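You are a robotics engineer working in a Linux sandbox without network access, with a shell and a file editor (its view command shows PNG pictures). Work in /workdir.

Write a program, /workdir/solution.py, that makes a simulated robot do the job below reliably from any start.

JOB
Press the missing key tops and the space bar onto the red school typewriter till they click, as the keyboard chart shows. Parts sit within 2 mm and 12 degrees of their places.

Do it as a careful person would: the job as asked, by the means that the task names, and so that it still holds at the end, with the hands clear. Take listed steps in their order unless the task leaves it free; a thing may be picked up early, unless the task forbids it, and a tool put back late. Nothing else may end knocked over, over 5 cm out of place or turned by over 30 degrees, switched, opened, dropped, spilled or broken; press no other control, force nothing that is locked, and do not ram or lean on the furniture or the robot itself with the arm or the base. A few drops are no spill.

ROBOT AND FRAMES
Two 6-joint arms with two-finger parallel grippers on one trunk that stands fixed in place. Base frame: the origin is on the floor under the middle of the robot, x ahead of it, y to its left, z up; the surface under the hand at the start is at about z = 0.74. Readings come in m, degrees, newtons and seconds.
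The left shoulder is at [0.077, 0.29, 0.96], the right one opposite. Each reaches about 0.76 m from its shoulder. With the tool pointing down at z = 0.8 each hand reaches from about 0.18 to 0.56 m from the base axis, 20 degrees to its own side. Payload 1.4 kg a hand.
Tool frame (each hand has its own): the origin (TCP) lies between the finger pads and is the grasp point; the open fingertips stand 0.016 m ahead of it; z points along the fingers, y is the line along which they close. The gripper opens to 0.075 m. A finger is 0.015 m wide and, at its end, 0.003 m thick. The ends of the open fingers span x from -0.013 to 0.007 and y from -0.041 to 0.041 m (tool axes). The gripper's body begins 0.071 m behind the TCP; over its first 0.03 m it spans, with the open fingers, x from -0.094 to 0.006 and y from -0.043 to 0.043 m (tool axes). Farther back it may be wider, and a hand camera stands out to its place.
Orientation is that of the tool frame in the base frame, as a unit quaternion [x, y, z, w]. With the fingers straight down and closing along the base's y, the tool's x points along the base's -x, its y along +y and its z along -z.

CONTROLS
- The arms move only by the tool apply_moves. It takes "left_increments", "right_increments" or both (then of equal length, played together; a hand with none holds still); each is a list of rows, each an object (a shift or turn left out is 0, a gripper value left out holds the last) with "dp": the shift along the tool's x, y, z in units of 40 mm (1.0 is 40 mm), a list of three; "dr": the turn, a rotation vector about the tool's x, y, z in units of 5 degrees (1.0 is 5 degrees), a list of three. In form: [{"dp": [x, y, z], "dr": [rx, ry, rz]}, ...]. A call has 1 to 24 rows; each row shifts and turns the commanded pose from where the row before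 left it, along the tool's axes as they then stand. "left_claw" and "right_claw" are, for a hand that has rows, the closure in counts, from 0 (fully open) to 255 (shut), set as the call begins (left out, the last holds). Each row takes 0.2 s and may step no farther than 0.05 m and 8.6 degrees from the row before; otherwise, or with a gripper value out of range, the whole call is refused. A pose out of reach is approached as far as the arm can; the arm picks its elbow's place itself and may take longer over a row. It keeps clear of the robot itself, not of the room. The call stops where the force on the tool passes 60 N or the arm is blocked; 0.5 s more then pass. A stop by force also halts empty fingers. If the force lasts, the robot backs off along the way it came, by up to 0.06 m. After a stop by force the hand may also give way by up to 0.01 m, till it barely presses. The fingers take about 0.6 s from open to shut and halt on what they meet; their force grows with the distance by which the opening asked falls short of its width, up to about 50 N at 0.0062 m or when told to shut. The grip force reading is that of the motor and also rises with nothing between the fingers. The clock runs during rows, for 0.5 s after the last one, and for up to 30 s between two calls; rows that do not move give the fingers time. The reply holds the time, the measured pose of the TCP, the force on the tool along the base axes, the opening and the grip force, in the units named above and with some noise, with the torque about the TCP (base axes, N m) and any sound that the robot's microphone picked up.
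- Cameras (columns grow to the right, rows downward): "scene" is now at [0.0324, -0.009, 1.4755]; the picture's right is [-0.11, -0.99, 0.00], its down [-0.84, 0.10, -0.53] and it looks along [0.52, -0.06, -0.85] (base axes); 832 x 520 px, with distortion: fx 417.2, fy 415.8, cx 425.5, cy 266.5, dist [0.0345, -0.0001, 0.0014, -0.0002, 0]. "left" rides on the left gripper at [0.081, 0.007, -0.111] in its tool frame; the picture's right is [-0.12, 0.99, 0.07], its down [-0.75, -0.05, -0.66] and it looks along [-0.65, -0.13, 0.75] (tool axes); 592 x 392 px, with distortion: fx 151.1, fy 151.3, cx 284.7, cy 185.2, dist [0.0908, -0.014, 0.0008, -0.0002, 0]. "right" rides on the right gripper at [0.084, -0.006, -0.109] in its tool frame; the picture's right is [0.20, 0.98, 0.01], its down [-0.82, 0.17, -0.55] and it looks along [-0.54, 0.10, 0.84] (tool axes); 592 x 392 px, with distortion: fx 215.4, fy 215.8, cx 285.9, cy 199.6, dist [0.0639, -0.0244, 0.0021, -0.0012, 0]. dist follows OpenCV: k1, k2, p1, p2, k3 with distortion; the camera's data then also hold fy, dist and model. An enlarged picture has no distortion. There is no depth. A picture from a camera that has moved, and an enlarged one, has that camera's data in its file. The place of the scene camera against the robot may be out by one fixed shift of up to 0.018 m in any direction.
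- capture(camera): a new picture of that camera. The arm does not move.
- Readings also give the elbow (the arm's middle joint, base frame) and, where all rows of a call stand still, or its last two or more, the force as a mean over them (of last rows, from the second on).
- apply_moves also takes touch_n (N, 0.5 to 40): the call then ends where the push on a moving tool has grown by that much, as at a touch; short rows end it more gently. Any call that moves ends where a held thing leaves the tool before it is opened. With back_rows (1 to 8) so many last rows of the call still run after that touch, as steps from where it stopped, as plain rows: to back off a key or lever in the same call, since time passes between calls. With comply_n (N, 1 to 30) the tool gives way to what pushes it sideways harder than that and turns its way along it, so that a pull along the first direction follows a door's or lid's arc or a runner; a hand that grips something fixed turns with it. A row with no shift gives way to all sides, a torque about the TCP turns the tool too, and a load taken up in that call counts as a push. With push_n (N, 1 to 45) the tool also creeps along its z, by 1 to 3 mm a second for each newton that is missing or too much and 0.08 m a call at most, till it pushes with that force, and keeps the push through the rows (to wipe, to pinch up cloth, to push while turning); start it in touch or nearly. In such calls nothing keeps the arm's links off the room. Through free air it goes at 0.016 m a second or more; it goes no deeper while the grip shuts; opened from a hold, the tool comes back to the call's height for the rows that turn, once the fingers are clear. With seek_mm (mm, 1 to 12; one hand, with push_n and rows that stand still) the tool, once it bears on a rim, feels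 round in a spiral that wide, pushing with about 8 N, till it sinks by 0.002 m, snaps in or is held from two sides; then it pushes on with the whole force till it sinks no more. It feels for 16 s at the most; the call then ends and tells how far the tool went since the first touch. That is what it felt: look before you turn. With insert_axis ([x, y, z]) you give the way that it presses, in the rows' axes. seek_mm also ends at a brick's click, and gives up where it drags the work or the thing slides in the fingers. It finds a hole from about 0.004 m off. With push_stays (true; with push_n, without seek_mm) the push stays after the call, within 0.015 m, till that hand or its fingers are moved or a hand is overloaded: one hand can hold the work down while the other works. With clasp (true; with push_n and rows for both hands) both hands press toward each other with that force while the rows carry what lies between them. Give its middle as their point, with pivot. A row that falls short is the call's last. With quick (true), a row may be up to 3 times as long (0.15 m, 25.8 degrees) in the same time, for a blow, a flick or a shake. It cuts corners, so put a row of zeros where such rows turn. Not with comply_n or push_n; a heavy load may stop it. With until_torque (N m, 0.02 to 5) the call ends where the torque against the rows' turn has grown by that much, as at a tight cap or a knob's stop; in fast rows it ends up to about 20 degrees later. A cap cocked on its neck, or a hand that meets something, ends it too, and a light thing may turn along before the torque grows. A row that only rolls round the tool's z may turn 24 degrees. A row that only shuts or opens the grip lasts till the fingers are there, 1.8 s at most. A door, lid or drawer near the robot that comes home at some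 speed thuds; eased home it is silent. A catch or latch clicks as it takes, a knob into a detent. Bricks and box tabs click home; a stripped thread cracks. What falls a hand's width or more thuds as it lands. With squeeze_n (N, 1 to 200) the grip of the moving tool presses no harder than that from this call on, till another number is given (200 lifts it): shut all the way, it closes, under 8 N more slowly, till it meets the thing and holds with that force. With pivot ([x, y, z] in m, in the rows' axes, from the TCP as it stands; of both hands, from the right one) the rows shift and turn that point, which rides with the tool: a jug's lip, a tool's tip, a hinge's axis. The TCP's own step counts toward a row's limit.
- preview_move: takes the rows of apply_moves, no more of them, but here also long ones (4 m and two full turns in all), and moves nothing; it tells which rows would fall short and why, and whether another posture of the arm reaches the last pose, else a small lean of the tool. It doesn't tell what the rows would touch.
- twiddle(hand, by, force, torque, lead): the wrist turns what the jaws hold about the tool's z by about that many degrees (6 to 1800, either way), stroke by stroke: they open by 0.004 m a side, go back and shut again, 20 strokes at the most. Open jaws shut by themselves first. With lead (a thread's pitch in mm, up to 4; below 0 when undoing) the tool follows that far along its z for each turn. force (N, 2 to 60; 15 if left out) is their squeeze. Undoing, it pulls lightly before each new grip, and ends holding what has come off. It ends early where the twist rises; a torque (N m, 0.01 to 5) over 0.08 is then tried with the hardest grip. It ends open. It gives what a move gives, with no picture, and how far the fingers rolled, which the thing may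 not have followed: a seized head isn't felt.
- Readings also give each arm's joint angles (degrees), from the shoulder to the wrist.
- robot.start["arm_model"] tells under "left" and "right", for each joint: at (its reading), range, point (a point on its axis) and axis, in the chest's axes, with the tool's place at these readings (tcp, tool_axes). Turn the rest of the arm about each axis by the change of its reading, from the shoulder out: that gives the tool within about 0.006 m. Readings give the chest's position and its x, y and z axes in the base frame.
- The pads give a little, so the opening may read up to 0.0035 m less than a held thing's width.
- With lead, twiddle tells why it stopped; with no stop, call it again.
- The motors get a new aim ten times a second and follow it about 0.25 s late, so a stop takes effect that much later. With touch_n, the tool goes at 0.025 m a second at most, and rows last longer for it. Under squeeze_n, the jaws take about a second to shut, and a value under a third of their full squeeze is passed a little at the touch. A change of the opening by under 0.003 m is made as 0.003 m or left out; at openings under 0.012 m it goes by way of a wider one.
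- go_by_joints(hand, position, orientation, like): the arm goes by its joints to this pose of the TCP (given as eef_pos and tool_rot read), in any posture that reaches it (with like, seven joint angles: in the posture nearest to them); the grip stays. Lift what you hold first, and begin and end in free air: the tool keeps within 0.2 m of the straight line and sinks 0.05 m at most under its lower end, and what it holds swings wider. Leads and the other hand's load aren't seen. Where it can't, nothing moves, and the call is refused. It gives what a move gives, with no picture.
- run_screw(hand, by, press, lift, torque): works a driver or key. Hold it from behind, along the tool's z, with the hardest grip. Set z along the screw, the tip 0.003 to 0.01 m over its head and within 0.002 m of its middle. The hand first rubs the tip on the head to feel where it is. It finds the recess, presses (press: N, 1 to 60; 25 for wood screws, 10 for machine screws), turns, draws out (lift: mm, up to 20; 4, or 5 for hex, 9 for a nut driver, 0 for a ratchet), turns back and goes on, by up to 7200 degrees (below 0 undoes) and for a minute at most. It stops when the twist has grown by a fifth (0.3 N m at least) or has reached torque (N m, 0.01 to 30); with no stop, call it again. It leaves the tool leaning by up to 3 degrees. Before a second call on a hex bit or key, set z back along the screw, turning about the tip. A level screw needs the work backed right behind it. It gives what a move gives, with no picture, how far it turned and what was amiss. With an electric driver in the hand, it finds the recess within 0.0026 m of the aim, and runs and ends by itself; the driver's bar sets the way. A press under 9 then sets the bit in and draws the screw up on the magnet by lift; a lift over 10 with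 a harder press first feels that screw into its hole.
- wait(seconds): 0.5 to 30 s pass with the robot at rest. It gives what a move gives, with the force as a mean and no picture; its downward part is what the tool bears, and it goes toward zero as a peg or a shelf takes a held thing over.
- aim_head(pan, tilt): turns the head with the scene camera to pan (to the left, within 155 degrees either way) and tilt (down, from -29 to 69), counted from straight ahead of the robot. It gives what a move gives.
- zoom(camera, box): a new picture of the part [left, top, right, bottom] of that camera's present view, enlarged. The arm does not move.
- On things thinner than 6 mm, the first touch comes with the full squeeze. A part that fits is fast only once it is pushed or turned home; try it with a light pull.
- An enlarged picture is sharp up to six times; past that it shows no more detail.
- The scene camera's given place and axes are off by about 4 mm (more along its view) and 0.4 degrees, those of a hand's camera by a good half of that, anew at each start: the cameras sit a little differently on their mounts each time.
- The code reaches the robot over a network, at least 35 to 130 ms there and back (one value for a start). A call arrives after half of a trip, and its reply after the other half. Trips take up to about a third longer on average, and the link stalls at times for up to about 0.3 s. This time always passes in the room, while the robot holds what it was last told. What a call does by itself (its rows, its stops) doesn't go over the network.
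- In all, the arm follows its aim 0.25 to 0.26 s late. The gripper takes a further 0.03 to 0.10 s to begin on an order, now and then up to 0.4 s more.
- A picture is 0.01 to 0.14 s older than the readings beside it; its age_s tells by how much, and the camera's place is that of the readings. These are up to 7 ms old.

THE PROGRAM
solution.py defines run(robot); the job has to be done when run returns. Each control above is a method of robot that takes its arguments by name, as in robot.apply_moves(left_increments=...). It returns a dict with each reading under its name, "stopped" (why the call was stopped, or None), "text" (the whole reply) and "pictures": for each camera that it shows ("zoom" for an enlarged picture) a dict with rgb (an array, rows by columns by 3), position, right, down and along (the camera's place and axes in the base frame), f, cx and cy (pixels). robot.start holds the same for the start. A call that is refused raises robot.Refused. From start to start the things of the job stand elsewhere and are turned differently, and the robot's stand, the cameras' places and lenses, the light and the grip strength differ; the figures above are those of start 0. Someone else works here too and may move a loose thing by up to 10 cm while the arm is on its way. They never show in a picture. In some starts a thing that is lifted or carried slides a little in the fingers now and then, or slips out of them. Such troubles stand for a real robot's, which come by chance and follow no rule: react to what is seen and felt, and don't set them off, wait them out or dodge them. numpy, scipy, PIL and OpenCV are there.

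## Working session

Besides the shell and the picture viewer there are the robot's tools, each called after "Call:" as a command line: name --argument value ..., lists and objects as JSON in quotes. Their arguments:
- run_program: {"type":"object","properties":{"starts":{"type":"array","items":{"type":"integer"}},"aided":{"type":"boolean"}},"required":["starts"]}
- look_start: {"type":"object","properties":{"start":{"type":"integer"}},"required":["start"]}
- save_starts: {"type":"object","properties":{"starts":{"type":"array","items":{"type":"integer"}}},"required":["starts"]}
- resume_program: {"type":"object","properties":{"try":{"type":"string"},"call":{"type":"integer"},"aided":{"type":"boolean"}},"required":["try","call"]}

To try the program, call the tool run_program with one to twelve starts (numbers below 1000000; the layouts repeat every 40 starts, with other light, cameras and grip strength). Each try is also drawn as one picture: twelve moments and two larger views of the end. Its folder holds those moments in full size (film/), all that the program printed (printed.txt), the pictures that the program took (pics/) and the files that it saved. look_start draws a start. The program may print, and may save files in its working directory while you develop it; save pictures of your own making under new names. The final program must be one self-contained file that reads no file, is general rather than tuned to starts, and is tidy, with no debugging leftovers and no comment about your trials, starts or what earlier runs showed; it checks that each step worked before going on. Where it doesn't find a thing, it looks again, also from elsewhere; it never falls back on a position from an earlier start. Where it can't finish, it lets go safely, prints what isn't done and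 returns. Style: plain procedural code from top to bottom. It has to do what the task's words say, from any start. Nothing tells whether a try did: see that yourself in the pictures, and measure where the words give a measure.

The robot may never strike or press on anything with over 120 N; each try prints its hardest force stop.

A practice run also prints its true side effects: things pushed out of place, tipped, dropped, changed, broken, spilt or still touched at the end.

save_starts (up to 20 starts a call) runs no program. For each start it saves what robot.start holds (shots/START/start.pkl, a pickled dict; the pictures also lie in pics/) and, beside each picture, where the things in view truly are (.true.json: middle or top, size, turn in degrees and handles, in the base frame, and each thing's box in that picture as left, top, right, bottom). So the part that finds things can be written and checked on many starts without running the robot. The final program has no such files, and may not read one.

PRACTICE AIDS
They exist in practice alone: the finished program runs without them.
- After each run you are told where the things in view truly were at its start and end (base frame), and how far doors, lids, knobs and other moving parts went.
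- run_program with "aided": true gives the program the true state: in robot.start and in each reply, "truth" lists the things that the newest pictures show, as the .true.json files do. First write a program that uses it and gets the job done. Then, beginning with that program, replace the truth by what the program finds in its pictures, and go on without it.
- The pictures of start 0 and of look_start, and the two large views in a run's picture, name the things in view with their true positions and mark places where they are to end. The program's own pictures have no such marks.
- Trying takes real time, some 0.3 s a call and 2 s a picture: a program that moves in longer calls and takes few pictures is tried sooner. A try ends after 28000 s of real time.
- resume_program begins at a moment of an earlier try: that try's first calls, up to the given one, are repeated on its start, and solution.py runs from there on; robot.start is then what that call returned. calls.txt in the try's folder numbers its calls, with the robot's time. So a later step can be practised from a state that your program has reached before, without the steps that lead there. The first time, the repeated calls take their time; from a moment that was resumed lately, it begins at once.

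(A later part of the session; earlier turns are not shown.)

```bash
cd /workdir && cat dev/p5.py dev/p9.py
```

```text
# ---------------------------------------------------------------- picking and pressing

def above(job, hand, thing, place, grip, height):
    return rigid(frame_of(job, thing, hand) @ place) @ shift(z=height) @ grip


def deviation(job, hand, thing, place, grip):
    """The pose, relative to a place, of a part held with this grip."""
    return inv(rigid(frame_of(job, thing, hand) @ place)) @ tool_pose(job, hand) @ inv(grip)


def lift(job, hand, thing, height, stride=7, **options):
    move(job, hand, shift(*height * unit(frame_of(job, thing, hand)[:3, 2])) @ tool_pose(job, hand), stride, **options)


def approach(job, hand, thing, place, grip, height, width=None):
    """Travel to a height above a place on a thing, and look at it from there."""
    if hand not in thing.seen:
        overlook(job, hand, thing)
    for _ in range(4):
        travel(job, hand, above(job, hand, thing, place, grip, height), width)
        view = look(job, hand, thing, place[:3, 3])
        view and note(job, " approach", height, *job.info)  #D
        if view is None:
            overlook(job, hand, thing)
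        elif norm(deviation(job, hand, thing, place, grip)[:2, 3]) < 25:
            return view
    raise Setback("lost from sight")


def descend(job, hand, thing, place, grip, heights):
    """Come down on a place by stages, correcting the way wherever the thing's marks are in view."""
    for height in heights:
        look(job, hand, thing, zoom=0.75)
        move(job, hand, above(job, hand, thing, place, grip, height), 5)


def look_closely(job, hand, thing, place):
    view = look(job, hand, thing, place[:3, 3], NEAR)
    if view is None:
        raise Setback("lost from sight")
    return view


def align(job, hand, thing, place, grip, height, tolerance, width=None):
    """Correct by looking till a part held with this grip would be straight above a place.

    Each correction comes in from the same side, so that the joints' friction and play stay the same.
    """
    for attempt in range(8):
        goal = above(job, hand, thing, place, grip, height)
        aside = unit(np.cross([0, 0, 1], goal[:3, 3] - shoulder_of(hand)))
        detour = shift(*2.5 * aside + [0, 0, 5]) @ goal
        follow(job, hand, line(tool_pose(job, hand), detour, 10) + [detour] + line(detour, goal, 3), width)
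        view = look_closely(job, hand, thing, place)
        off = shift(z=-height) @ deviation(job, hand, thing, place, grip)
        note(job, " align", height, off[:3, 3], turn_of(off), *job.info, "m1 a%d" % attempt)  #D
        if (abs(np.append(off[:3, 3], turn_of(off))) < np.array(tolerance) * (1 + attempt / 8)).all():
            return view
        if off[2, 3] > 2 and job.now[hand + "_force"][2] > 9:
            note(job, " blocked", job.now[hand + "_force"])  #D
            break
    raise Setback("the hand could not be brought to its place")


def width_in(job, part, grip):
    return job.size * abs(grip[:2, 1]) @ part.size[:2]


def rise_of(pose, eye, offset):
    """How far a letter stands above a pose, from the offset by which it shows there."""
    eye = apply(inv(pose), eye)
    return eye[2] * (1 - norm(eye[:2]) / norm((eye - offset)[:2]))


def inspect(job, hand, part, view):
    """How far a key stands above its place. Glare may hide its letter, so look from three sides before giving it up."""
    for aside in (0, 30, -60):
        if aside:
            move(job, hand, shift(z=12) @ tool_pose(job, hand) @ shift(y=aside))
            view = look_closely(job, hand, part.on, part.place)
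        pose = frame_of(job, part.on, hand) @ part.place
        score, offset = match_glyph(view, pose, part.name, 4)
        note(job, " inspect #%d" % job.shots, score, offset, rise_of(pose, view.eye, offset))  #D
        if score > 0.7:
            face = rectify(view.rgb, view.matrix @ pose @ shift(*offset) @ shift(z=-3), 10, 12, 0.5)
            part.tint = np.median(chroma(face), axis=(0, 1))
            return rise_of(pose, view.eye, offset)
    part.on, part.place = None, pose
    raise Setback("it is no longer in its place")


def pick(job, hand, part, grip):
    """Take a part from where it sits. Returns the tool's pose in the part's frame."""
    thing, place, width = part.on, part.place, width_in(job, part, grip)
    spare = 7 if thing is job.keyboard else 11
    view = approach(job, hand, thing, place, grip, 35, width + spare)
    if part.name in GLYPHS:
        inspect(job, hand, part, view)
    align(job, hand, thing, place, grip, 9, (spare / 4.4, spare / 4.4, 3, 3, 3, 3))
    align(job, hand, thing, place, grip, 0, (0.8, 0.8, 0.6, 2, 2, 2))
    play(job, hand, [{}] * 6, 0, squeeze_n=6)
    job.now["stopped"] and note(job, job.now["text"])  #D
    if abs(opening(job, hand) - width) > 1.2 or look(job, hand, thing, place[:3, 3], NEAR) is None:
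        note(job, " opening", opening(job, hand))  #D
        play(job, hand, [{}] * 4, width + spare)
        raise Setback("the fingers did not close on it")
    part.on, part.clicked = hand, False
    held = inv(tool_pose(job, hand)) @ rigid(frame_of(job, thing, hand) @ place)
    note(job, " gripped", opening(job, hand), width, job.now[hand + "_grip_force"], held[:3, 3], turn_of(held @ grip), *job.info)  #D
    squared = turn(y=turn_of(held @ grip)[1]) @ inv(grip)
    squared[:3, 3] = held[:3, 3] * [1, 0, 1]
    lift(job, hand, thing, 35, 5, width=0, squeeze_n=12 if part.name in GLYPHS else 20)
    return inv(squared)


def check_hold(job, hand, part, grip):
    """The grip, corrected by how far the part has slid up or down in the fingers."""
    if part.name not in GLYPHS:
        return grip
    pose = tool_pose(job, hand) @ inv(grip) @ scaled(job.size)
    view = snap(job, hand, pose[:3, 3], 8)
    pickle.dump(dict(n=job.shots, held=pose, name=part.name), job.dump)  #D
    score, offset = match_glyph(view, pose, part.name, 9)
    note(job, " held #%d" % job.shots, opening(job, hand), job.now[hand + "_grip_force"], score, offset)  #D
    if score < 0.55 or abs(offset @ grip[:3, 1]) > 1.5:
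        return grip
    return shift(z=-rise_of(pose, view.eye, offset)) @ grip


def listen(job, part):
    """A snap tells that a part went home. After a pop, it and its neighbours have to be pressed again."""
    heard = " ".join(job.sounds)
    job.sounds.clear()
    if "pop" in heard:
        for other in parts_near(job, part.place, 70):
            other.clicked = other.pressed = False
    elif "snap" in heard and at_seat(job, part):
        part.clicked = True


def release(job, hand, part, thing, place):
    part.on, part.place = thing, place
    play(job, hand, [{}] * 4, opening(job, hand) + 4.5)
    note(job, " released", job.now[hand + "_force"], opening(job, hand))  #D
    lift(job, hand, thing, 22, 4)


def set_down(job, hand, part, grip, thing, place):
    """Lower a held part till its stem is in the socket, and let it go there.

    The camera cannot tell how the part has shifted along the line of sight, so that is where the hand feels for the stem.
    """
    tolerance = (0.7, 0.7, 1.2, 2, 2, 2) if part.name in GLYPHS else (0.7, 0.7, 1.2, 2, 0.7, 0.5)
    aim, deep = (2.2, 3.2) if part.name in GLYPHS else (0.6, 2.3)
    job.sounds.clear()
    approach(job, hand, thing, place, grip, 45)
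    grip = check_hold(job, hand, part, grip)
    align(job, hand, thing, place, grip, 16, (2.5, 2.5, 3, 3, 3, 3))
    sight = unit((grip @ job.mounts[hand])[:3, 3])
    for slide in (0, 0, 1.5, -1.5, 3, -3):
        align(job, hand, thing, place, shift(*slide * sight) @ grip, 8.5, tolerance)
        grip = check_hold(job, hand, part, grip)
        trial = shift(*slide * sight) @ grip
        for _ in range(2):
            move(job, hand, above(job, hand, thing, place, trial, aim), 2)
            look_closely(job, hand, thing, place)
            off = deviation(job, hand, thing, place, trial)
            note(job, " lower", slide, off[:3, 3], turn_of(off), job.now[hand + "_force"], *job.info)  #D
            if off[2, 3] < deep:
                release(job, hand, part, thing, place)
                listen(job, part)
                return
        lift(job, hand, thing, 9)
    raise Setback("its socket did not find the stem")


def push(job, hand, thing, force):
    down = -unit(frame_of(job, thing, hand)[:3, 2]) @ tool_pose(job, hand)[:3, :3]
    play(job, hand, [{}] * 8, push_n=force, insert_axis=down.tolist())


def press_home(job, hand, part, tips):
    """Press a part that sits on its stem with the shut fingertips, harder and harder, till it clicks."""
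    keyboard, lettered = job.keyboard, part.name in GLYPHS
    view = approach(job, hand, keyboard, part.seat, tips, 22, width=0)
    if lettered:
        part.clicked = inspect(job, hand, part, view) < (0.8 if part.clicked else 0.4)
    if not part.clicked:
        align(job, hand, keyboard, part.seat, tips, 6, (1.1, 1.1, 3, 4, 4, 4))
        push(job, hand, keyboard, 8)
        seen = look(job, hand, keyboard, part.seat[:3, 3], NEAR)
        height = deviation(job, hand, keyboard, part.seat, tips)[2, 3] if seen else 0
        note(job, " touched", deviation(job, hand, keyboard, part.seat, tips)[:3, 3], job.now[hand + "_force"], *job.info)  #D
        for force in (20, 30, 40, 45):
            listen(job, part)
            if part.clicked or abs(height) > 3.5:
                break
            push(job, hand, keyboard, force)
            note(job, " pushed", deviation(job, hand, keyboard, part.seat, tips)[:3, 3], job.now[hand + "_force"], force)  #D
        lift(job, hand, keyboard, 12 + force, 10)
        listen(job, part)
        if abs(height) > 3.5:
            part.on, part.place = (keyboard, part.seat @ shift(z=height)) if height > 0 else (None, tool_pose(job, hand))
            raise Setback("it does not sit on its stem")
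        move(job, hand, above(job, hand, keyboard, part.seat, tips, 22))
        if lettered:
            part.clicked = inspect(job, hand, part, look_closely(job, hand, keyboard, part.seat)) < (0.8 if part.clicked else 0.4)
    note(job, " SEATED", part.name.split()[-1], part.clicked)  #D
    part.pressed = part.clicked
    if not part.pressed:
        raise Setback("it did not click")


# ---------------------------------------------------------------- the job

def begin(robot):
    """A part is on a thing, at a place in its frame; or in a hand; or on nothing, near a place in the base frame."""
    parts = [SimpleNamespace(name=name, rank=rank, size=PART_SIZES.get(name, KEY_SIZE), tint=chroma(colour_of(name)),
                             seat=seat, on=None, place=None, hand=None, clicked=False, pressed=False,
                             tries=0, searches=0, failed=[], trouble="it was not found")
             for rank, (name, seat) in enumerate(places_in(MISSING_ROWS))]
    job = SimpleNamespace(robot=robot, now=robot.start, parts=parts, keyboard=None, racks=[], size=0.97,
                          mounts={}, ratios={}, working=None, sounds=[])
    job.log = open("log.txt", "w"); job.dump = open("dump.pkl", "wb"); job.shots = 0  #D
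    for hand in HANDS:
        picture = robot.start["pictures"][hand]
        eye = shift(*1000 * np.array(picture["position"]))
        axes = np.transpose([picture["right"], picture["down"], picture["along"]])
        eye[:3, :3] = Rotation.from_matrix(axes).as_matrix()
        job.mounts[hand] = inv(tool_pose(job, hand)) @ eye
    return job


def attempt(job, step, *arguments):
    """Run a step. If it doesn't work out, raise the hands off the work and return what went wrong."""
    try:
        step(job, *arguments)
        return None
    except (Setback, job.robot.Refused) as setback:
        note(job, "SETBACK", setback)  #D
        for hand in HANDS:
            if tool_pose(job, hand)[2, 3] < 870:
                with suppress(Setback):
                    move(job, hand, shift(z=35) @ tool_pose(job, hand), 5)
        return str(setback)


DROPS = {1: 0.5, 3: 0.95, 5: 0.4, 7: 0.15, 8: 0.6, 11: 1.0, 14: 0.8, 16: 0.3}  #D
def drop(job, hold, part, grip, share):  #D
    way = plan_way(job, hold.hand, tool_pose(job, hold.hand), above(job, hold.hand, *hold.target, grip, 30), 12)  #D
    way = [pose for a, b in zip(way, way[1:]) if not np.allclose(a, b) for pose in line(a, b, 45)]  #D
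    follow(job, hold.hand, way[:max(1, int(share * len(way)))])  #D
    part.on, part.place = None, tool_pose(job, hold.hand)  #D
    play(job, hold.hand, [{}] * 4, 30)  #D
    raise Setback("practice drop")  #D
def advance(job, part, plan=None):
    """Carry a part as planned, or else on toward its seat, or press it home if it is there."""
    if part.on in [None, *HANDS]:
        recover(job, part)
        return
    if part.name == "space bar" and np.any(plan_pull(job, 9)):
        slide_rack(job, part.on, plan_pull(job, 9))
    source = part.on, part.place
    hold = plan or (plan_press(job, part) if at_seat(job, part) else plan_carry(job, part))
    note(job, "PRESS" if at_seat(job, part) else "PART", part.name, hold.hand, hold.room, yaw_of(hold.grip) - 90, np.degrees(np.arcsin(-hold.grip[2, 0])), hold.target[1][:2, 3], time.process_time())  #D
    if hold.room < 3:
        raise Setback("it is out of reach")
    make_room(job, hold.hand)
    part.hand = hold.hand
    part.failed.append(hold)
    if hold.hand not in job.keyboard.seen:
        overlook(job, hold.hand, job.keyboard)
    elif at_seat(job, part):
        press_home(job, hold.hand, part, hold.grip)
    elif hold.target[0] is job.keyboard and any(other is not part for other in parts_near(job, hold.target[1], 5)):
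        raise Setback("its stem is taken")
    else:
        grip = pick(job, hold.hand, part, hold.grip)
        if not job.keyboard.slid.any() and abs(job.keyboard.level[1, 3]) < 300 and DROPS.get(part.rank) and hold.target[0] is job.keyboard: drop(job, hold, part, grip, DROPS.pop(part.rank))  #D
        for target in [hold.target] * 2 + [source] * 3 * (part.name not in GLYPHS):
            if part.on == hold.hand:
                part.trouble = attempt(job, set_down, hold.hand, part, grip, *target) or part.trouble
        if part.on is not hold.target[0]:
            return
    part.failed.pop()


def errand(job, part):
    """A carry that a key needs before its turn, or None.

    It leaves its peg if that is wanted as a handle. It changes racks, by way of a stem, if no stem to change hands on
    will be left at its turn.
    """
    if part.name not in GLYPHS or part.on is None or at_seat(job, part):
        return None
    bar_waits = np.any(plan_pull(job, 9))
    pegs = [] if bar_waits else bare_pegs(job, job.racks)
    if part.on is job.keyboard:
        plan = carry_via(job, part, pegs)
    elif any(not at_seat(job, other) for other in parts_on(job, job.keyboard)):
        return None
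    elif (bar_waits and part.on is job.parts[0].on and np.allclose(part.place[:3, 3], PEGS[7])
          or plan_carry(job, part).room < 10 and any(direct_carry(job, part, peg).room > 14 for peg in pegs)):
        plan = carry_via(job, part, lone_stems(job, [other for other in job.parts[-9:] if other is not part]))
    else:
        return None
    return plan if plan.room > 9 else None


def fit_parts(job, tries):
    """Fill each row from the right: between two fitted keys the fingers would have no room to let go."""
    while job.parts[0].on not in list(HANDS):
        if sum(part.pressed for part in job.parts) >= LIMIT: break  #D
        waiting = [part for part in job.parts if part.place is not None and not part.pressed and part.tries < tries]
        strays = [part for part in waiting if part.on in [None, *HANDS]]
        waiting = [part for part in waiting if part.on not in [None, *HANDS]]
        strays = sorted((part for part in strays if part.name in GLYPHS), key=lambda part: part.on is None)
        if strays:
            part, plan = strays[0], None
        elif waiting and not any(part.on in list(HANDS) for part in job.parts):
            errands = ((part, errand(job, part)) for part in waiting[1:] if waiting[0].on is not job.keyboard)
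            part, plan = next((entry for entry in errands if entry[1]), (waiting[0], None))
        else:
            return
        part.tries += 1
        part.trouble = attempt(job, advance, part, plan) or part.trouble


def run(robot):
    cv2.setNumThreads(1)
    job = begin(robot)
    for _ in range(3):
        trouble = attempt(job, survey) or attempt(job, calibrate_both)
        if not trouble:
            break
    if not trouble:
        slide_typewriter(job)
        fit_parts(job, 14)
        for rack, _ in product(job.racks, range(3)):
            if norm(rack.slid) > 35:
                attempt(job, slide_rack, rack, -rack.slid)
    for hand in HANDS:
        attempt(job, park, hand)
    for part in job.parts:
        if not part.pressed:
            print(f"Not fitted: {part.name} ({trouble or part.trouble})")
```

```bash
cd /workdir && cat dev/p6.py dev/p7.py
```

```text
# ---------------------------------------------------------------- sliding things within reach

def bench_of(job):
    """A level frame midway between the racks, with x toward the right one."""
    right, left = sorted((rack.level[:3, 3] for rack in job.racks), key=lambda middle: middle[1])
    return shift(*(left + right) / 2) @ turn(z=bearing_of(right - left))


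def intrusion(job, poses):
    """How deep the typewriter, at these poses, would be in the room of each rack, the chart and the table's edge."""
    bench = bench_of(job)
    rooms = [(rack.level, FOOTPRINT, (-100, 100, -100, rack.back + 22)) for rack in job.racks]
    rooms += [(bench, CARRIAGE_CORNERS, (130, 900, 220, 900)), (bench, FOOTPRINT, (-900, 900, -900, -125))]
    depths = []
    for frame, points, (left, right, front, back) in rooms:
        x, y, _ = np.moveaxis(carried(inv(frame) @ poses, points), -1, 0)
        depths.append(np.min([x - left, right - x, y - front, back - y], axis=0).max(axis=-1))
    return np.maximum(np.stack(depths, axis=-1), 0)


@lru_cache(maxsize=None)
def glides_of(*handle):
    """How the typewriter moves, step by step, if a point of it is drawn in each of many directions."""
    lever = np.subtract(handle, WEIGHT_CENTRE)
    glides = []
    for angle in np.radians(np.arange(0, 360, 15)):
        x, y = 20 * np.cos(angle), 20 * np.sin(angle)
        yaw = np.degrees((lever[0] * y - lever[1] * x) / (lever @ lever + FEET_RADIUS ** 2))
        step = shift(x, y) @ shift(*handle) @ turn(z=yaw) @ inv(shift(*handle))
        glides.append([np.linalg.matrix_power(step, count) for count in range(11)])
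    return np.array(glides)


def strokes_from(job, pose):
    """What one hand can do with the typewriter at a pose: (cost, pose after it, (hand, handle, grip, glide, opening))."""
    grips = [grip_pose(quarter, lean, 12) for lean in (20, 30, 10, 40, 50) for quarter in (90, -90)]
    allowed = intrusion(job, job.keyboard.level)
    for place, width in HANDLES:
        handle, glides = shift(*place), glides_of(*place[:2])
        holds = [(hand, grip) for hand, grip in product(HANDS, grips) if reach_margin(hand, pose @ handle @ grip) > 10
                 and clearance(job, None, job.keyboard.level @ handle @ grip) > 10]
        if not holds:
            continue
        poses = pose @ glides
        low, raised = (np.array([reach_margin(hand, shift(z=height) @ poses @ handle @ grip) for hand, grip in holds])
                       for height in (0, 50))
        rooms = np.minimum(np.minimum.accumulate(low, axis=-1), 8 + np.minimum(raised, raised[..., :1])).clip(max=30)
        bumps = np.maximum.accumulate(np.maximum(intrusion(job, poses) - allowed, 0).sum(axis=-1), axis=-1)
        for way, count in np.argwhere((rooms.max(axis=0) > 10) & (bumps < 15)):
            if count > 1:
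                hand, grip = holds[rooms[:, way, count].argmax()]
                cost = 27 + width / 10 + 4 * bumps[way, count] - rooms[:, way, count].max() / 3 + count / 2
                yield cost, poses[way, count], (hand, handle, grip, glides[way, 1:count + 1], width)


def plan_strokes(job):
    """Search for strokes that are worth their trouble, toward a place between the racks where the keys face the robot."""
    bench, start = bench_of(job), job.keyboard.level
    to_goal = inv(bench @ shift(0, np.clip(540 - norm(bench[:2, 3]), 30, 110)))
    plans, best = [(0, 0, start, [])], (hardship(job, start), [])
    for _ in range(8):
        cells = {}
        for _, spent, pose, strokes in plans:
            for cost, end, stroke in strokes_from(job, pose):
                off = to_goal @ end
                promise = spent + cost + norm(off[:2, 3]) + 4 * abs(yaw_of(off))
                cell = (*np.round(end[:2, 3] / 35), round(yaw_of(end) / 12))
                if spent + cost < best[0] and promise < cells.get(cell, (np.inf,))[0]:
                    cells[cell] = promise, spent + cost, end, strokes + [stroke]
        plans = sorted(cells.values(), key=lambda plan: plan[0])[:30]
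        for _, spent, pose, strokes in plans[:12]:
            if abs(yaw_of(to_goal @ pose)) < 60 and spent < best[0]:
                best = min(best, (spent + hardship(job, pose), strokes), key=lambda plan: plan[0])
    plan_strokes.info = best[0]  #D
    return best[1]


def haul(job, hand, way, squeeze):
    """Bring the gripping hand along a way. The arm is soft, so its aim has to run ahead, and is taken back at the end."""
    aim = way[0]
    play(job, hand, [{}] * 3, 0, squeeze_n=squeeze)
    for _ in range(len(way) + 4):
        reached = tool_pose(job, hand)
        ahead = way[1 + np.argmin([norm((pose - reached)[:3, 3]) for pose in way]):]
        note(job, " haul", len(ahead), (aim - reached)[:3, 3], turn_of(inv(aim) @ reached), opening(job, hand), job.now[hand + "_force"])  #D
        if not ahead or job.now["stopped"] or opening(job, hand) < 2 or norm((aim - reached)[:3, 3]) > 100:
            break
        aim = aim @ inv(reached) @ ahead[0]
        move(job, hand, ahead[0], 11)
    if not job.now["stopped"]:
        move(job, hand, tool_pose(job, hand) @ inv(aim) @ tool_pose(job, hand))


def drag(job, thing, hand, handle, grip, glide, width, squeeze):
    """Take a thing by a handle and slide it over the table through the poses of a glide."""
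    overlook(job, hand, thing)
    travel(job, hand, above(job, hand, thing, handle, grip, 80 - handle[2, 3] / 4), width)
    descend(job, hand, thing, handle, grip, (45, 30, 20, 8, 0, 0))
    snap(job, hand, tool_pose(job, hand)[:3, 3], 2)  #D
    before = apply(thing.level, thing.middle)
    note(job, " at handle", yaw_of(grip) - 90, np.degrees(np.arcsin(-grip[2, 0])), deviation(job, hand, thing, handle, grip)[:3, 3], job.now[hand + "_force"], *job.info)  #D
    play(job, hand, [{}] * 6, 0, squeeze_n=6)
    held = 2 < opening(job, hand) < 0.8 * width
    if held:
        start = tool_pose(job, hand)
        haul(job, hand, [start] + [thing.level @ step @ inv(thing.level) @ start for step in glide], squeeze)
        note(job, " eased", opening(job, hand), job.now[hand + "_force"], job.now[hand + "_wrist_torque"])  #D
        remember(thing, hand, tool_pose(job, hand) @ inv(start) @ thing.seen[hand])
    play(job, hand, [{}] * 4, opening(job, hand) + 16)
    lift(job, hand, thing, 80 - handle[2, 3] / 4)
    overlook(job, hand, thing)
    note(job, " slid", thing.level[:3, 3], yaw_of(thing.level), *job.info, *[(t["centre"], t["yaw"]) for t in job.truth or [] if "typew" in t["name"]])  #D
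    thing.slid = thing.slid + (apply(thing.level, thing.middle) - before) * [1, 1, 0]
    if not held:
        raise Setback("the fingers found no hold to slide it by")


def moved(thing, change):
    return SimpleNamespace(level=change @ thing.level, seen={hand: change @ pose for hand, pose in thing.seen.items()})


def plan_pull(job, room):
    """The shortest pull on its rack that lets the space bar be carried: zero if it needs none, None if none helps."""
    bar = job.parts[0]
    if not any(bar.on is rack for rack in job.racks):
        return np.zeros(3)
    for length, hand in product((0, 25, 35, 45, 60, 80, 100), HANDS):
        way = length * unit((shoulder_of(hand) - bar.on.level[:3, 3]) * [1, 1, 0])
        if direct_carry(job, bar, (moved(bar.on, shift(*way)), bar.place)).room > room + 5 * (length > 0):
            return way
    return None


def hardship(job, pose):
    """What makes the work harder with the typewriter at this pose: changes of hands, slants, places out of reach."""
    keyboard = moved(job.keyboard, pose @ inv(job.keyboard.level))
    trial = SimpleNamespace(**{**vars(job), "working": None, "keyboard": keyboard})
    total = 300 * (plan_pull(trial, 9) is None)
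    for part in job.parts:
        if part.on is not None and part.on is not job.keyboard:
            source, press = (part.on, part.place), plan_press(trial, part)
            carry = direct_carry(trial, part, source)
            total += np.clip((56 - carry.merit) / 2, 0, 12) + max(48 - press.merit, 0) / 5 + 300 * (press.room < 12)
            if carry.room < 10 and part.name in GLYPHS:
                total += 300 * (best_hold(trial, part, grips_for(part), source, [source]).room < 10)
    return total


def slide_typewriter(job):
    """If the hands cannot work well on the typewriter as it stands, turn it to the robot and draw it near."""
    for _ in range(14):
        strokes = plan_strokes(job)
        note(job, "STROKES", job.keyboard.level[:3, 3], yaw_of(job.keyboard.level), [(s[0], len(s[3]), round(yaw_of(s[3][-1]))) for s in strokes], plan_strokes.info, time.process_time())  #D
        if not strokes:
            return
        attempt(job, drag, job.keyboard, *strokes[0], 45)


def slide_rack(job, rack, way):
    """Slide a rack some way over the table, by the bare peg that best leads it."""
    ahead = unit(way @ rack.level[:3, :3])
    pegs = [peg @ shift(z=PEG_TOP) for _, peg in bare_pegs(job, [rack])]
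    if not pegs:
        raise Setback("its rack has no bare peg to slide it by")
    grips = [grip_pose(0, lean, 7) for lean in (20, 30, 40)]
    hand, peg, grip = max(product(HANDS, pegs, grips), key=lambda hold: (
        ease(job, hold[0], rack, *hold[1:]) + ease(job, hold[0], rack, shift(*norm(way) * ahead) @ hold[1], hold[2])
        + hold[1][:3, 3] @ ahead / 5 - abs(np.cross(hold[1][:3, 3], ahead)[2]) / 2))
    drag(job, rack, hand, peg, grip, line(shift(), shift(*(norm(way) + 3) * ahead), 20), 25, 15)


# ---------------------------------------------------------------- getting back a key that fell

def fixtures(job, thing):
    """What stands on a thing, as boxes in its frame: (colour, middle, half size)."""
    tops = [(part.name, part.place[:3, 3], part.size) for part in parts_on(job, thing)]
    if thing is job.keyboard:
        tops += [(name, place[:3, 3], KEY_SIZE if colour_of(name) != IVORY else PART_SIZES["SHIFT"])
                 for name, place in places_in(FITTED_ROWS + PLAIN_ROWS)]
        stems = [part.seat[:3, 3] for part in job.parts[1:]]
    else:
        tops.append(("label", (0, LABEL_Y, LABEL_Z), (70, 14, 1)))
        stems = PEGS
    boxes = [(colour_of(name), top, size) for name, top, size in tops]
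    boxes += [(None, np.add(stem, (0, 0, PEG_TOP)), (3, 6, 12)) for stem in stems]
    return [(colour, np.subtract(top, (0, 0, size[2] / 2)), np.divide(size, 2)) for colour, top, size in boxes]


def stray_colour(job, hand, part, view, depth):
    """A picture of where there is a key-sized patch of a key's colour that no other key accounts for."""
    likeness = np.exp(-(norm(chroma(cv2.GaussianBlur(view.rgb, (0, 0), 1)) - part.tint, axis=2)
                        / (0.02 + 0.3 * norm(part.tint))) ** 2)
    for thing in [job.keyboard] + job.racks:
        matrix = view.matrix @ frame_of(job, thing, hand)
        for colour, middle, half in fixtures(job, thing):
            if colour == colour_of(part.name) and apply(matrix, middle + CUBE * half)[:, 2].min() > 30:
                cv2.fillConvexPoly(likeness, cv2.convexHull(np.int32(project(matrix, middle + CUBE * (half + 1)))), 0)
    near, around = (cv2.GaussianBlur(likeness, (0, 0), spread * view.focal / depth) for spread in (3.5, 10))
    return np.maximum(near - around, 0)


def seek(job, hand, part, aim, distance, extent):
    """Look for a key from three sides, round the point aim. Returns the nearest thing, and the key's middle in its frame."""
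    things = sorted([job.keyboard] + job.racks, key=lambda thing: norm(apply(thing.level, thing.middle) - aim))
    thing, seen = things[0], []
    aim = apply(inv(frame_of(job, thing, hand)), aim)
    bearing = bearing_of(apply(thing.level, aim) - shoulder_of(hand)) - yaw_of(thing.level)
    for swing in (-35, 0, 35):
        stances = attitude(bearing + swing, np.arange(0, 60, 5)) @ shift(0, 0, -distance)
        stance = stances[np.minimum(ease(job, hand, thing, shift(*aim), stances, 0), 20).argmax()]
        travel(job, hand, above(job, hand, thing, shift(*aim), stance, 0), width=0)
        for other in things[:2]:
            look(job, hand, other, zoom=0.75)
        pose = frame_of(job, thing, hand)
        view = snap(job, hand, apply(pose, aim), 190 / (extent + 30))
        seen.append((view.matrix @ pose, stray_colour(job, hand, part, view, apply(view.matrix @ pose, aim)[2])))
    floor = 0 if thing is job.keyboard else BOARD_BOTTOM
    for span, step in ((extent, 3), (4, 0.5)):
        offsets = np.arange(-span, span + step, step)
        heights = [z for z in aim[2] + offsets if floor + 2 < z < floor + 120]
        points = np.stack(np.meshgrid(aim[0] + offsets, aim[1] + offsets, heights), axis=-1).reshape(len(offsets), -1, 3)
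        scores = np.cbrt(np.prod([cv2.remap(layer, np.float32(project(matrix, points)), None, cv2.INTER_LINEAR) + 0.01
                                  for matrix, layer in seen], axis=0))
        aim = points.reshape(-1, 3)[scores.argmax()]
    note(job, " seek #%d" % job.shots, scores.max().item(), aim, apply(thing.level @ scaled(job.size), aim), *[(t["centre"], t["yaw"], t["tilt"]) for t in job.truth or [] if " %s key" % part.name.lower() in " " + t["name"]])  #D
    if scores.max() < 0.15:
        raise Setback("it fell and was not found")
    return thing, aim


def freest_pinch(job, hand, thing, middle):
    """The way to pinch a key, however it lies, that keeps the fingers farthest from what stands round it."""
    quarters, leans = np.mgrid[0:360:15, 5:46:10].reshape(2, -1)
    grips = np.array([grip_pose(quarter, lean, 3.5, -5) for quarter, lean in zip(quarters, leans)])
    fingers = carried(grips, np.array(list(product((-8, -1, 6), (-11, 11), (15, 8, 0))), float)) + middle
    gaps = np.min([(abs(fingers - centre) - half).max(axis=2).min(axis=1) for _, centre, half in fixtures(job, thing)], axis=0)
    room = ease(job, hand, thing, shift(*middle), grips)
    return grips[np.argmax(room + 9 * np.minimum(room, 8) + 12 * np.minimum(gaps, 4) - leans / 3)]


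def pinch(job, hand, part, thing, middle, grip):
    travel(job, hand, above(job, hand, thing, shift(*middle), grip, 30), 20)
    descend(job, hand, thing, shift(*middle), grip, (20, 12, 4, 0))
    play(job, hand, [{}] * 6, 0, squeeze_n=6)
    snap(job, hand, tool_pose(job, hand)[:3, 3], 4); note(job, " pinched #%d" % job.shots, opening(job, hand), deviation(job, hand, thing, shift(*middle), grip)[:3, 3], job.now[hand + "_force"])  #D
    if not 8 < opening(job, hand) < 19:
        play(job, hand, [{}] * 4, 20)
        raise Setback("it fell and could not be picked up")
    part.on = hand
    lift(job, hand, thing, 30, 5, width=0, squeeze_n=12)


def lay_down(job, hand, part, rack, middle, grip):
    approach(job, hand, rack, shift(*middle), grip, 35)
    descend(job, hand, rack, shift(*middle), grip, (15, 4, 0))
    part.on, part.place = None, frame_of(job, rack, hand) @ shift(*middle)
    play(job, hand, [{}] * 4, opening(job, hand) + 7)
    lift(job, hand, rack, 30, 4)


def find_lie(job, hand, part, rack, middle):
    """The pose of a key that lies on a rack's board, from its letter and its socket as they show from three sides."""
    bearing = bearing_of(apply(rack.level, middle) - shoulder_of(hand)) - yaw_of(rack.level)
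    sights = []
    for swing in (-55, 0, 55):
        stances = attitude(bearing + swing * np.array([1, 1, 0.6, 0.3]), (22, 35, 35, 40)) @ shift(0, 0, -50)
        stance = stances[np.minimum(ease(job, hand, rack, shift(*middle), stances, 0), 15).argmax()]
        travel(job, hand, above(job, hand, rack, shift(*middle), stance, 0), width=0)
        look(job, hand, rack, middle)
        sights.append((snap(job, hand, apply(frame_of(job, rack, hand), middle), 6), frame_of(job, rack, hand)))
    faces = [(part.name, shift(z=5)), ("socket", turn(y=180) @ shift(z=5))]
    rests = [turn(x=angle) for angle in (0, 90, 180, -90)] + [turn(y=angle) for angle in (90, -90)]
    lies = [shift(*middle[:2], BOARD_TOP + abs(rest[2, :3]) @ part.size / 2) @ turn(z=yaw) @ rest
            for rest in rests for yaw in range(0, 360, 10)]
    for radius in (9, 3, 3):
        results = []
        for lie in lies:
            merit, drift = 1e-6, np.zeros(3)
            for (view, pose), (glyph, face) in product(sights, faces):
                ray = unit(apply(inv(pose @ lie @ face), view.eye))
                if ray[2] > 0.3:
                    score, offset = match_glyph(view, pose @ lie @ face, glyph, radius)
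                    offset, ray = np.array([offset, ray]) @ (lie @ face)[:3, :3].T
                    weight = max(score - 0.6, 0) ** 3
                    merit, drift = merit + weight, drift + weight * (offset - ray * offset[2] / ray[2])
            results.append((merit, shift(*drift / merit) @ lie))
        merit, best = max(results, key=lambda result: result[0])
        lies = [best @ turn(*yaw * best[2, :3]) for yaw in range(-12, 13, 2)]
    note(job, " lie #%d" % job.shots, np.cbrt(merit) + 0.6, best[:3, 3] - middle, best[:3, 2], yaw_of(rack.level @ best), *[(t["yaw"], t["tilt"]) for t in job.truth or [] if " %s key" % part.name.lower() in " " + t["name"]])  #D
    if merit < 0.15 ** 3:
        raise Setback("it fell, and how it lies could not be made out")
    return best


def plan_tipping(job, hand, rack, lie, cell):
    """How to take a lying key, and how to put it down in a cell, so that it lands upright or is next easiest to right."""
    edge = lie[:3, abs(lie[2, :3]).argmin()]
    takes, puts = (attitude(*np.meshgrid(headings, (-26, -18, 0, 20, 36, 44))).reshape(-1, 4, 4) @ shift(-2.5, 0, -14)
                   for headings in (bearing_of(edge) + np.arange(0, 360, 90), np.arange(0, 360, 15)))
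    room = np.minimum.outer(ease(job, hand, rack, shift(*lie[:3, 3]), takes), ease(job, hand, rack, shift(*cell), puts))
    tops = (puts @ inv(takes)[:, None] @ lie)[..., :3, 2]
    tilt = np.degrees(np.arccos(tops[..., 2].clip(-1, 1)))
    away = unit(cell - apply(inv(rack.level), shoulder_of(hand)))
    cost = np.where(tilt < 35, tilt, 120 + abs(tilt - 90) + 40 * tops @ (away + 0.7 * lie[:3, 2])) - room / 2 - 20 * np.minimum(room, 10)
    take, put = np.unravel_index(cost.argmin(), cost.shape)
    return takes[take], puts[put]


def recover(job, part):
    """Bring a key that fell, or sits askew in the fingers, to a rack's board, and tip it there till it is upright."""
    note(job, "FETCH", part.name, part.place[:3, 3])  #D
    hand = part.on or max(HANDS, key=lambda hand: 120 * (hand == part.hand) - norm(part.place[:3, 3] - shoulder_of(hand)))
    make_room(job, hand)
    if part.on is None:
        part.searches += 1
        astray = apply(turn(z=100 * part.searches), (110 * (part.searches % 5 != 1), 0, 0))
        thing, middle = seek(job, hand, part, np.append(part.place[:2, 3], 760) + astray, 170, 130)
        thing, middle = seek(job, hand, part, apply(frame_of(job, thing, hand), middle), 75, 24)
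        part.place, part.searches = frame_of(job, thing, hand) @ shift(*middle), 0
        pinch(job, hand, part, thing, middle, freest_pinch(job, hand, thing, middle))
    cells = [(rack, np.array([x, y, BOARD_TOP + 7.5])) for rack in job.racks for x in (-23.8, 23.8) for y in (-20.8, 20.8)]
    rack, cell = max(cells, key=lambda cell: -norm(apply(cell[0].level, cell[1]) - shoulder_of(hand)).clip(min=330)
                     - 25 * sum(norm(other.place[:2, 3] - cell[1][:2]) < 40 for other in parts_on(job, cell[0])))
    lay_down(job, hand, part, rack, cell, freest_pinch(job, hand, rack, cell))
    for _ in range(8):
        lie = find_lie(job, hand, part, rack, cell)
        if lie[2, 2] > 0.9:
            part.on, part.place = rack, lie @ shift(z=5)
            return
        take, put = plan_tipping(job, hand, rack, lie, cell)
        pinch(job, hand, part, rack, lie[:3, 3], take)
        lay_down(job, hand, part, rack, cell, put)
    raise Setback("it fell and could not be set upright")
```

```bash
cd /workdir && cat dev/p1.py; cat dev/ed.py dev/build.py; ls runs 2>/dev/null | tail -20; ls
```

```text
# ---------------------------------------------------------------- measuring in pictures

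def chroma(rgb):
    rgb = np.float32(rgb)
    return rgb @ np.float32([[1, 0.5], [-1, 0.5], [0, -1]]) / (rgb.sum(axis=-1, keepdims=True) + 30)


def colour_of(name):
    return next((colour for legends, colour in COLOURS.items() if name in legends), IVORY)


def make_view(picture, eye):
    """Prepare a picture taken from the camera pose eye. White glare does not show in its colour layer."""
    rgb = picture["rgb"].astype(np.float32)
    red, green, blue = cv2.split(rgb)
    lens = np.array([[picture["f"], 0, picture["cx"]], [0, picture["f"], picture["cy"]], [0, 0, 1]])
    colour = cv2.max(cv2.max(red, green), blue) - 0.9 * cv2.min(cv2.min(red, green), blue)
    return SimpleNamespace(eye=eye[:3, 3], matrix=lens @ inv(eye)[:3], focal=picture["f"], rgb=rgb,
                           grey=green, colour=colour, warmth=(red - blue) / (red + blue + 10))


def inside(view, pixels):
    rows, columns = view.grey.shape
    return ((pixels > 0) & (pixels < [columns - 1, rows - 1])).all(axis=-1)


def rectify(layer, matrix, columns, rows, step):
    """Resample the plane z = 0 of a frame, so many steps to either side of its origin."""
    grid = np.array([[step, 0, -columns * step], [0, step, -rows * step], [0, 0, 1]])
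    return cv2.warpPerspective(layer, matrix[:, [0, 1, 3]] @ grid, (2 * columns + 1, 2 * rows + 1),
                               flags=cv2.INTER_LINEAR | cv2.WARP_INVERSE_MAP, borderMode=cv2.BORDER_REPLICATE)


@lru_cache(maxsize=None)
def template(letters, field, step, size=1.0):
    """Draw letters, given as (glyph, x), dark on a light field."""
    fine = 7
    shape = 2 * np.round(np.array(field) / step).astype(int) + 1
    sheet = np.full(shape[::-1] * fine, 255, np.uint8)
    for glyph, x in letters:
        rings = [np.array([corner.split(",") for corner in ring.split()], float) for ring in GLYPHS[glyph].split("|")]
        rings = [(ring * size / 10 + [x, 0]) * fine / step + (shape * fine - 1) / 2 for ring in rings]
        cv2.fillPoly(sheet, [np.round(ring).astype(np.int32) for ring in rings], 0)
    sheet = cv2.resize(sheet.astype(np.float32), None, fx=1 / fine, fy=1 / fine, interpolation=cv2.INTER_AREA)
    return cv2.GaussianBlur(sheet, (0, 0), 0.6)


def match_glyph(view, pose, glyph, radius):
    """Seek a glyph near its expected pose. Returns the correlation and its offset in its own plane."""
    step = 0.5 if radius > 5 else 0.25
    field = GLYPH_FIELDS.get(glyph, (4.6, 4.6))
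    matrix, spare = view.matrix @ pose, int(radius / step)
    best = 0.0, np.zeros(3)
    if matrix[2, 3] < 20:
        return best
    around = project(matrix, np.dstack([*np.mgrid[-4:5, -4:5][::-1] * step, np.zeros((9, 9))]))
    blur = np.exp(-((around - around[4, 4]) ** 2).sum(axis=2) / 1.3)
    wanted = cv2.filter2D(template(((glyph, 0),), field, step), -1, blur / blur.sum(), borderType=cv2.BORDER_REPLICATE)
    for layer in (view.grey, view.colour):
        patch = rectify(layer, matrix, wanted.shape[1] // 2 + spare, wanted.shape[0] // 2 + spare, step)
        scores = cv2.matchTemplate(patch - patch.mean(), wanted, cv2.TM_CCOEFF_NORMED)
        _, score, _, (x, y) = cv2.minMaxLoc(scores)
        if score > best[0] + 0.03 and 0 < x < 2 * spare and 0 < y < 2 * spare:
            fractions = [(a - c) / min(2 * (a - 2 * b + c), -1e-9)
                         for a, b, c in (scores[y, x - 1:x + 2], scores[y - 1:y + 2, x])]
            offset = np.append((np.array([x, y]) + fractions - spare) * step, 0)
            corners = offset + [(u * field[0], v * field[1], 0) for u, v in product((-1, 1), repeat=2)]
            if inside(view, project(matrix, corners)).all():
                best = score, offset
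    return best


def glyph_clues(view, pose, marks, radius):
    """A clue is a point of a model, the pixel where it shows, and the directions in which that counts."""
    clues = []
    for glyph, place in marks:
        score, offset = match_glyph(view, pose @ place, glyph, radius)
        if score > 0.72:
            clues.append((place[:3, 3], project(view.matrix @ pose @ place, offset), np.eye(2)))
    return clues


def outline_clues(view, pose, corners, layer, contrast, radius, spacing):
    """Clues along the silhouette of a convex body, which is brighter in the layer than what is round it."""
    matrix = view.matrix @ pose
    pixels = project(matrix, corners)
    hull = cv2.convexHull(pixels.astype(np.float32), returnPoints=False).ravel()
    smooth = cv2.GaussianBlur(layer, (0, 0), 1.2)
    clues = []
    for a, b in zip(hull, np.roll(hull, -1)):
        count = int(round(norm(corners[b] - corners[a]) / spacing))
        if count == 0 or min(apply(matrix, corners[[a, b]])[:, 2]) < 5:
            continue
        along = unit(pixels[b] - pixels[a])
        outward = np.array([along[1], -along[0]])
        for share in (np.arange(count) + 0.5) / count:
            point = corners[a] + share * (corners[b] - corners[a])
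            span = int(min(radius * view.focal / apply(matrix, point)[2], 60)) + 3
            line = project(matrix, point) + np.outer(np.arange(-span, span + 1), outward)
            line = line[inside(view, line)]
            if len(line) < span + 4:
                continue
            band = (line + np.outer([-2, 0, 2], along)[:, None]).astype(np.float32)
            profile = cv2.remap(smooth, band, None, cv2.INTER_LINEAR, borderMode=cv2.BORDER_REPLICATE).mean(axis=0)
            fall = profile[:-4] - profile[4:]
            k = int(fall.argmax())
            if fall[k] > contrast and 0 < k < len(fall) - 1:
                fraction = (fall[k - 1] - fall[k + 1]) / min(2 * (fall[k - 1] - 2 * fall[k] + fall[k + 1]), -1e-9)
                clues.append((point, line[k + 2] + fraction * outward, 0.5 * np.outer(outward, outward)))
    return clues


def fit_pose(view, pose, clues, centre, tolerances, leeway=(30, 30, 30, 6, 6, 6)):
    """Fit a pose to clues, of which some are false.

    Returns the pose, which clues agree with it, and how uncertain the model's point centre remains.
    """
    if not clues:
        return pose, np.zeros(0, bool), np.inf
    points, pixels, senses = (np.array(column) for column in zip(*clues))
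    prior = np.diag((0.3 / np.array(leeway)) ** 2)
    total = np.zeros(6)
    for tolerance in np.repeat(tolerances, 3):
        matrix = view.matrix @ pose
        shown = project(matrix, points)
        errors = (senses @ (shown - pixels)[..., None])[..., 0]
        slopes = senses @ (matrix[:2, :3] - shown[..., None] * matrix[2, :3]) / apply(matrix, points)[:, 2:, None]
        slopes = np.concatenate([slopes, np.radians(np.cross((points - centre)[:, None], slopes))], axis=2)
        weights = 1 / (1 + (norm(errors, axis=1) / tolerance) ** 2) ** 2
        normal = np.einsum("n,nij,nik->jk", weights, slopes, slopes) + prior * tolerance ** 2
        change = -np.linalg.solve(normal, np.einsum("n,nij,ni->j", weights, slopes, errors)
                                  + prior @ total * tolerance ** 2)
        total += change
        pose = pose @ shift(*(centre + change[:3])) @ turn(*change[3:]) @ shift(*-centre)
    return pose, weights > 0.25, 0.15 * np.sqrt(np.trace(inv(normal)[:3, :3]))


def board_corners(back):
    return np.array(list(product((-BOARD_SIDE, BOARD_SIDE), (BOARD_FRONT, back), (BOARD_TOP, BOARD_BOTTOM))))


def locate(view, pose, marks, centre, radii, back=None, back_hidden=False):
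    """Refine the pose of the keyboard, or of a rack whose board ends at back. None if it isn't there."""
    expected = apply(pose, centre)
    for radius in radii:
        clues = glyph_clues(view, pose, marks, radius)
        glyphs = len(clues)
        if back:
            edges = outline_clues(view, pose, board_corners(back), view.warmth, 0.1, radius, 7)
            clues += [clue for clue in edges if clue[0][2] > BOARD_TOP - 1 and (clue[0][1] < 60 or not back_hidden)]
        pose, agree, doubt = fit_pose(view, pose, clues, centre, np.geomspace(1.5 * radius, max(0.7, radius / 8), 4))
    locate.info = (int(agree[:glyphs].sum()), glyphs, int(agree[glyphs:].sum()), len(agree) - glyphs, round(float(doubt), 2))  #D
    letters, edges = agree[:glyphs].sum(), agree[glyphs:].sum()
    surprise = norm(apply(pose, centre) - expected)
    enough = letters + edges / 5 >= (5 if surprise < 6 else 7) and (letters >= 3 or surprise < min(radii[0], 25))
    return pose if enough and agree.mean() > 0.55 and doubt < 1.5 and pose[2, 2] > 0.95 * norm(pose[:3, 2]) else None


def spot(view, layer, wanted, plane, step, extent):
    """Search a level plane for a pattern that is turned any way. Returns the best correlation and its pose."""
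    count = int(extent / step)
    layer = cv2.GaussianBlur(layer, (0, 0), 0.4 * step * view.focal / norm(plane[:3, 3] - view.eye))
    found = []
    for yaw in np.arange(0, 360, 250 / wanted.shape[1]):
        patch = rectify(layer, view.matrix @ plane @ turn(z=yaw), count, count, step)
        patch[::2, ::2] += layer.std() / 4
        _, score, _, corner = cv2.minMaxLoc(cv2.matchTemplate(patch, wanted, cv2.TM_CCOEFF_NORMED))
        x, y = (np.array(corner) + np.array(wanted.shape[1::-1]) // 2 - count) * step
        found.append((score, plane @ turn(z=yaw) @ shift(x, y)))
    return max(found, key=lambda item: item[0])


def spot_keyboard(view, aim, size):
    """A first guess of the keyboard's pose, from the colours of its two full rows and the housing behind them."""
    middle, step = np.array([-4, -53, 58]), 3
    sheet = np.full((17, 61, 3), RED)
    for legends, x, pitch, y, _ in FITTED_ROWS[:2]:
        for i, name in enumerate(legends[:10]):
            column, row = np.round(([x + pitch * i, y] - middle[:2]) / step).astype(int) + [30, 8]
            sheet[max(row - 3, 0):row + 4, max(column - 3, 0):] = colour_of(name)
    score, pose = spot(view, chroma(view.rgb), chroma(sheet), shift(*aim[:2], 800) @ scaled(size), step, 270)
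    spot.score = score  #D
    return pose @ shift(*-middle) if score > 0.62 else None


def spot_rack(view, aim, size):
    """A first guess of a rack's pose, from its label."""
    wanted = template(tuple(LABEL), (31, 4.5), 1.0, LABEL_SIZE)
    score, pose = spot(view, view.grey, wanted, shift(*aim[:2], 752) @ scaled(size), 1.0, 170)
    spot.score = score  #D
    return pose @ shift(0, -LABEL_Y, -LABEL_Z) if score > 0.58 else None


def places_in(rows):
    return [(name, shift(x + pitch * i, y, z)) for names, x, pitch, y, z in rows for i, name in enumerate(names)]


def label_marks():
    return [(glyph, shift(x, LABEL_Y, LABEL_Z) @ scaled(LABEL_SIZE)) for glyph, x in LABEL]


import re
def sub(f,a,b):
    s=open(f).read();assert s.count(a)==1,(f,a,s.count(a));open(f,'w').write(s.replace(a,b))
def func(f,name,new):
    s=open(f).read();m=re.search(r'^def %s\(.*?(?=^\n\n|\Z)'%name,s,re.S|re.M);assert m,name
    open(f,'w').write(s[:m.start()]+(new.strip('\n')+'\n' if new.strip() else '')+s[m.end()+(0 if new.strip() else 2):])
import sys,glob,re
s=''.join(open(f).read() for f in sorted(glob.glob('/workdir/dev/p[0-9].py')))
s=s.replace('@GLYPHS\n',open('/workdir/dev/glyphs.txt').read()).rstrip('\n')+'\n'
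open('/workdir/dev/core.py','w').write(s)
if 'clean' in sys.argv: s=re.sub(r'\n{4,}','\n\n\n',''.join(l for l in s.splitlines(True) if not l.rstrip().endswith('#D')))
open('/workdir/solution.py','w').write(s)
compile(s,'solution.py','exec')
027_start55
027_start56
027_start60
027_start64
027_start67
027_start70
027_start72
027_start74
027_start77
028_start33
029_start27
030_start107
030_start17
030_start19
030_start33
030_start80
030_start81
030_start85
030_start96
031_start17
__pycache__
dev
mos.py
pics
runs
shots
show.py
solution.py
start0
tmp
```

```bash
cd /workdir && ls runs/027_start55 runs/030_start33; ls dev; cat dev/t17.py; python3 dev/t17.py '027_*' | tail -30
```

```text
runs/027_start55:
calls.txt
dump.pkl
film
film.png
log.txt
pics
printed.txt
solution.py

runs/030_start33:
calls.txt
dump.pkl
film
film.png
log.txt
pics
printed.txt
solution.py
__pycache__
al.py
ba.py
ba2.py
ba3.py
ba4.py
barack.py
build.py
cl.py
core.py
cr.py
dish.py
dr.py
e1.py
e18.py
e19.py
e2.py
e20.py
e21.py
e22.py
e23.py
e24.py
e25.py
e26.py
e27.py
e28.py
e3.py
ed.py
er.py
ev.py
exp.py
fe.py
fing.py
glyphs.txt
init_model.py
kfit.py
kin.py
lay.py
lg.sh
m0.pkl
m1.pkl
m2.pkl
meas.py
mkmodel.py
model.pkl
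old
outl.py
ov.py
p0.py
p1.py
p2.py
p3.py
p4.py
p5.py
p6.py
p7.py
p9.py
r1.pkl
reach.py
rec.py
sh.py
sm.py
stems.py
t1.py
t10.py
t11.py
t12.py
t13.py
t14.py
t15.py
t16.py
t17.py
t18.py
t19.py
t2.py
t20.py
t3.py
t5.py
t6.py
top.py
tp.py
tz.py
vis.py
x1.py
import sys,re,glob,numpy as np
for d in sorted(glob.glob('/workdir/runs/%s/log.txt'%sys.argv[1])):
    t=open(d).read();rows=[]
    for b in re.split(r'\n(?= *[\d.]+ (?:PART|PRESS|STROKES|FETCH))',t)[1:]:
        m=re.match(r' *([\d.]+) PRESS (space bar|\S+) (\S)\S+ (\S+) (\S+) (\S+)',b)
        if not m or 'touched' not in b: continue
        to=re.search(r'touched \[ *(\S+) +(\S+) +(\S+?) *\] \[(.*?)\]',b)
        pu=re.findall(r'pushed \[.*?\] \[(.*?)\] (\d+)',b)
        rows.append((int(pu[-1][1]) if pu else 8,m[1],m[2][:2],m[3],round(float(m[5])),round(float(m[6])),to[1],to[2],to[3],to[4],pu[-1][0] if pu else ''))
    if not rows: continue
    med=np.median([r[0] for r in rows])
    print(d.split('/')[-2],'med',med,'n',len(rows),'xy rms of normal %.2f %.2f'%tuple(np.sqrt(np.mean([[float(r[6])**2,float(r[7])**2] for r in rows if r[0]<=med],0))))
    for r in rows:
        if r[0]>min(q[0] for q in rows)+13 or len(sys.argv)>2: print('   ',*r)
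027_start56 med 8.0 n 18 xy rms of normal 0.60 0.80
    51 673.3 H r 0 24 -2.06 0.8 -0.11 -4.1, -2.3, 8.7 -14.1, -3.7, 51.3
027_start60 med 20.0 n 9 xy rms of normal 0.71 2.13
    48 315.8 SH r 0 24 -0.58 -2.77 -0.55 -2.2, -0.2, 10.2 -15.1, -2.2, 51.6
    40 721.0 C r 0 24 -1.03 -1.35 -0.16 -0.8, 0.9, 8.2 -12.1, -3.9, 40.7
    40 1352.7 J r 0 24 0.16 -2.07 -0.4 -1.7, -0.4, 9.8 -10.9, -2.6, 40.2
    40 1392.0 H r 0 24 0.39 -1.37 -0.07 -1.5, 0.9, 7.6 -11.4, -3.0, 39.3
027_start64 med 20.0 n 19 xy rms of normal 0.72 0.63
    40 572.9 Z l 0 24 0.34 -1.27 -0.07 -2.3, 1.4, 9.4 -12.1, 2.7, 39.5
    40 872.4 F l 0 24 -1.18 -1.44 -0.02 -0.7, 0.6, 8.8 -9.4, 2.5, 39.1
027_start67 med 20.0 n 16 xy rms of normal 1.01 0.85
    30 198.7 sp l 0 16 -1. -0.16 0.95 0.7, -0.1, 10.2 -4.6, 2.8, 28.8
    51 510.2 X l 0 28 -1.22 -1.4 0.5 -3.0, 2.0, 7.7 -13.0, 12.1, 55.2
    30 716.7 J l 0 24 -1.4 -0.33 0.28 -1.0, 0.6, 7.4 -5.9, 5.3, 29.2
027_start70 med 30.0 n 19 xy rms of normal 0.71 0.35
    45 311.3 N l 0 24 0.01 -1.64 0.09 0.9, -1.3, 9.9 -12.7, 2.9, 45.9
    40 361.5 B l 0 24 0.69 -0.62 0.23 -0.6, -0.3, 8.8 -10.6, 1.7, 41.4
    30 412.4 V l 0 24 0.26 -0.26 0.29 -0.7, 0.6, 9.2 -6.7, 1.5, 29.5
    30 455.8 C l 0 24 0.2 0.11 0.79 -1.5, 0.8, 8.9 -7.4, 0.9, 30.0
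    40 509.8 X l 0 24 -1.9 -0.75 0.26 -2.2, 0.5, 9.2 -12.1, 2.6, 41.7
    48 560.3 Z l 0 24 0.39 -2.15 -0.37 -2.2, -0.3, 11.3 -13.5, 0.7, 49.9
    45 788.3 H l 0 24 0.28 -1.59 0.1 0.0, -0.9, 9.2 -13.2, 1.9, 44.7
    30 841.8 G l 0 24 -0.56 -0.58 0.3 -1.0, -0.7, 8.3 -6.7, 0.9, 28.8
    30 888.0 F l 0 24 -0.96 -0.26 0.38 -2.0, 0.3, 10.8 -7.1, 0.2, 29.2
    40 936.1 D l 0 24 0.84 -0.95 0.44 -2.3, 0.8, 8.9 -10.8, 1.1, 42.3
    30 979.8 S l 0 24 0.26 -0.6 0.51 -1.3, 0.2, 9.0 -6.7, 1.2, 28.8
    30 1023.6 A l 0 24 0.62 -0.52 0.76 -1.8, 1.4, 9.2 -7.3, 0.4, 30.3
027_start72 med 8.0 n 17 xy rms of normal 1.05 0.92
027_start74 med 8.0 n 18 xy rms of normal 0.84 1.16
027_start77 med 8.0 n 18 xy rms of normal 1.02 0.98
```

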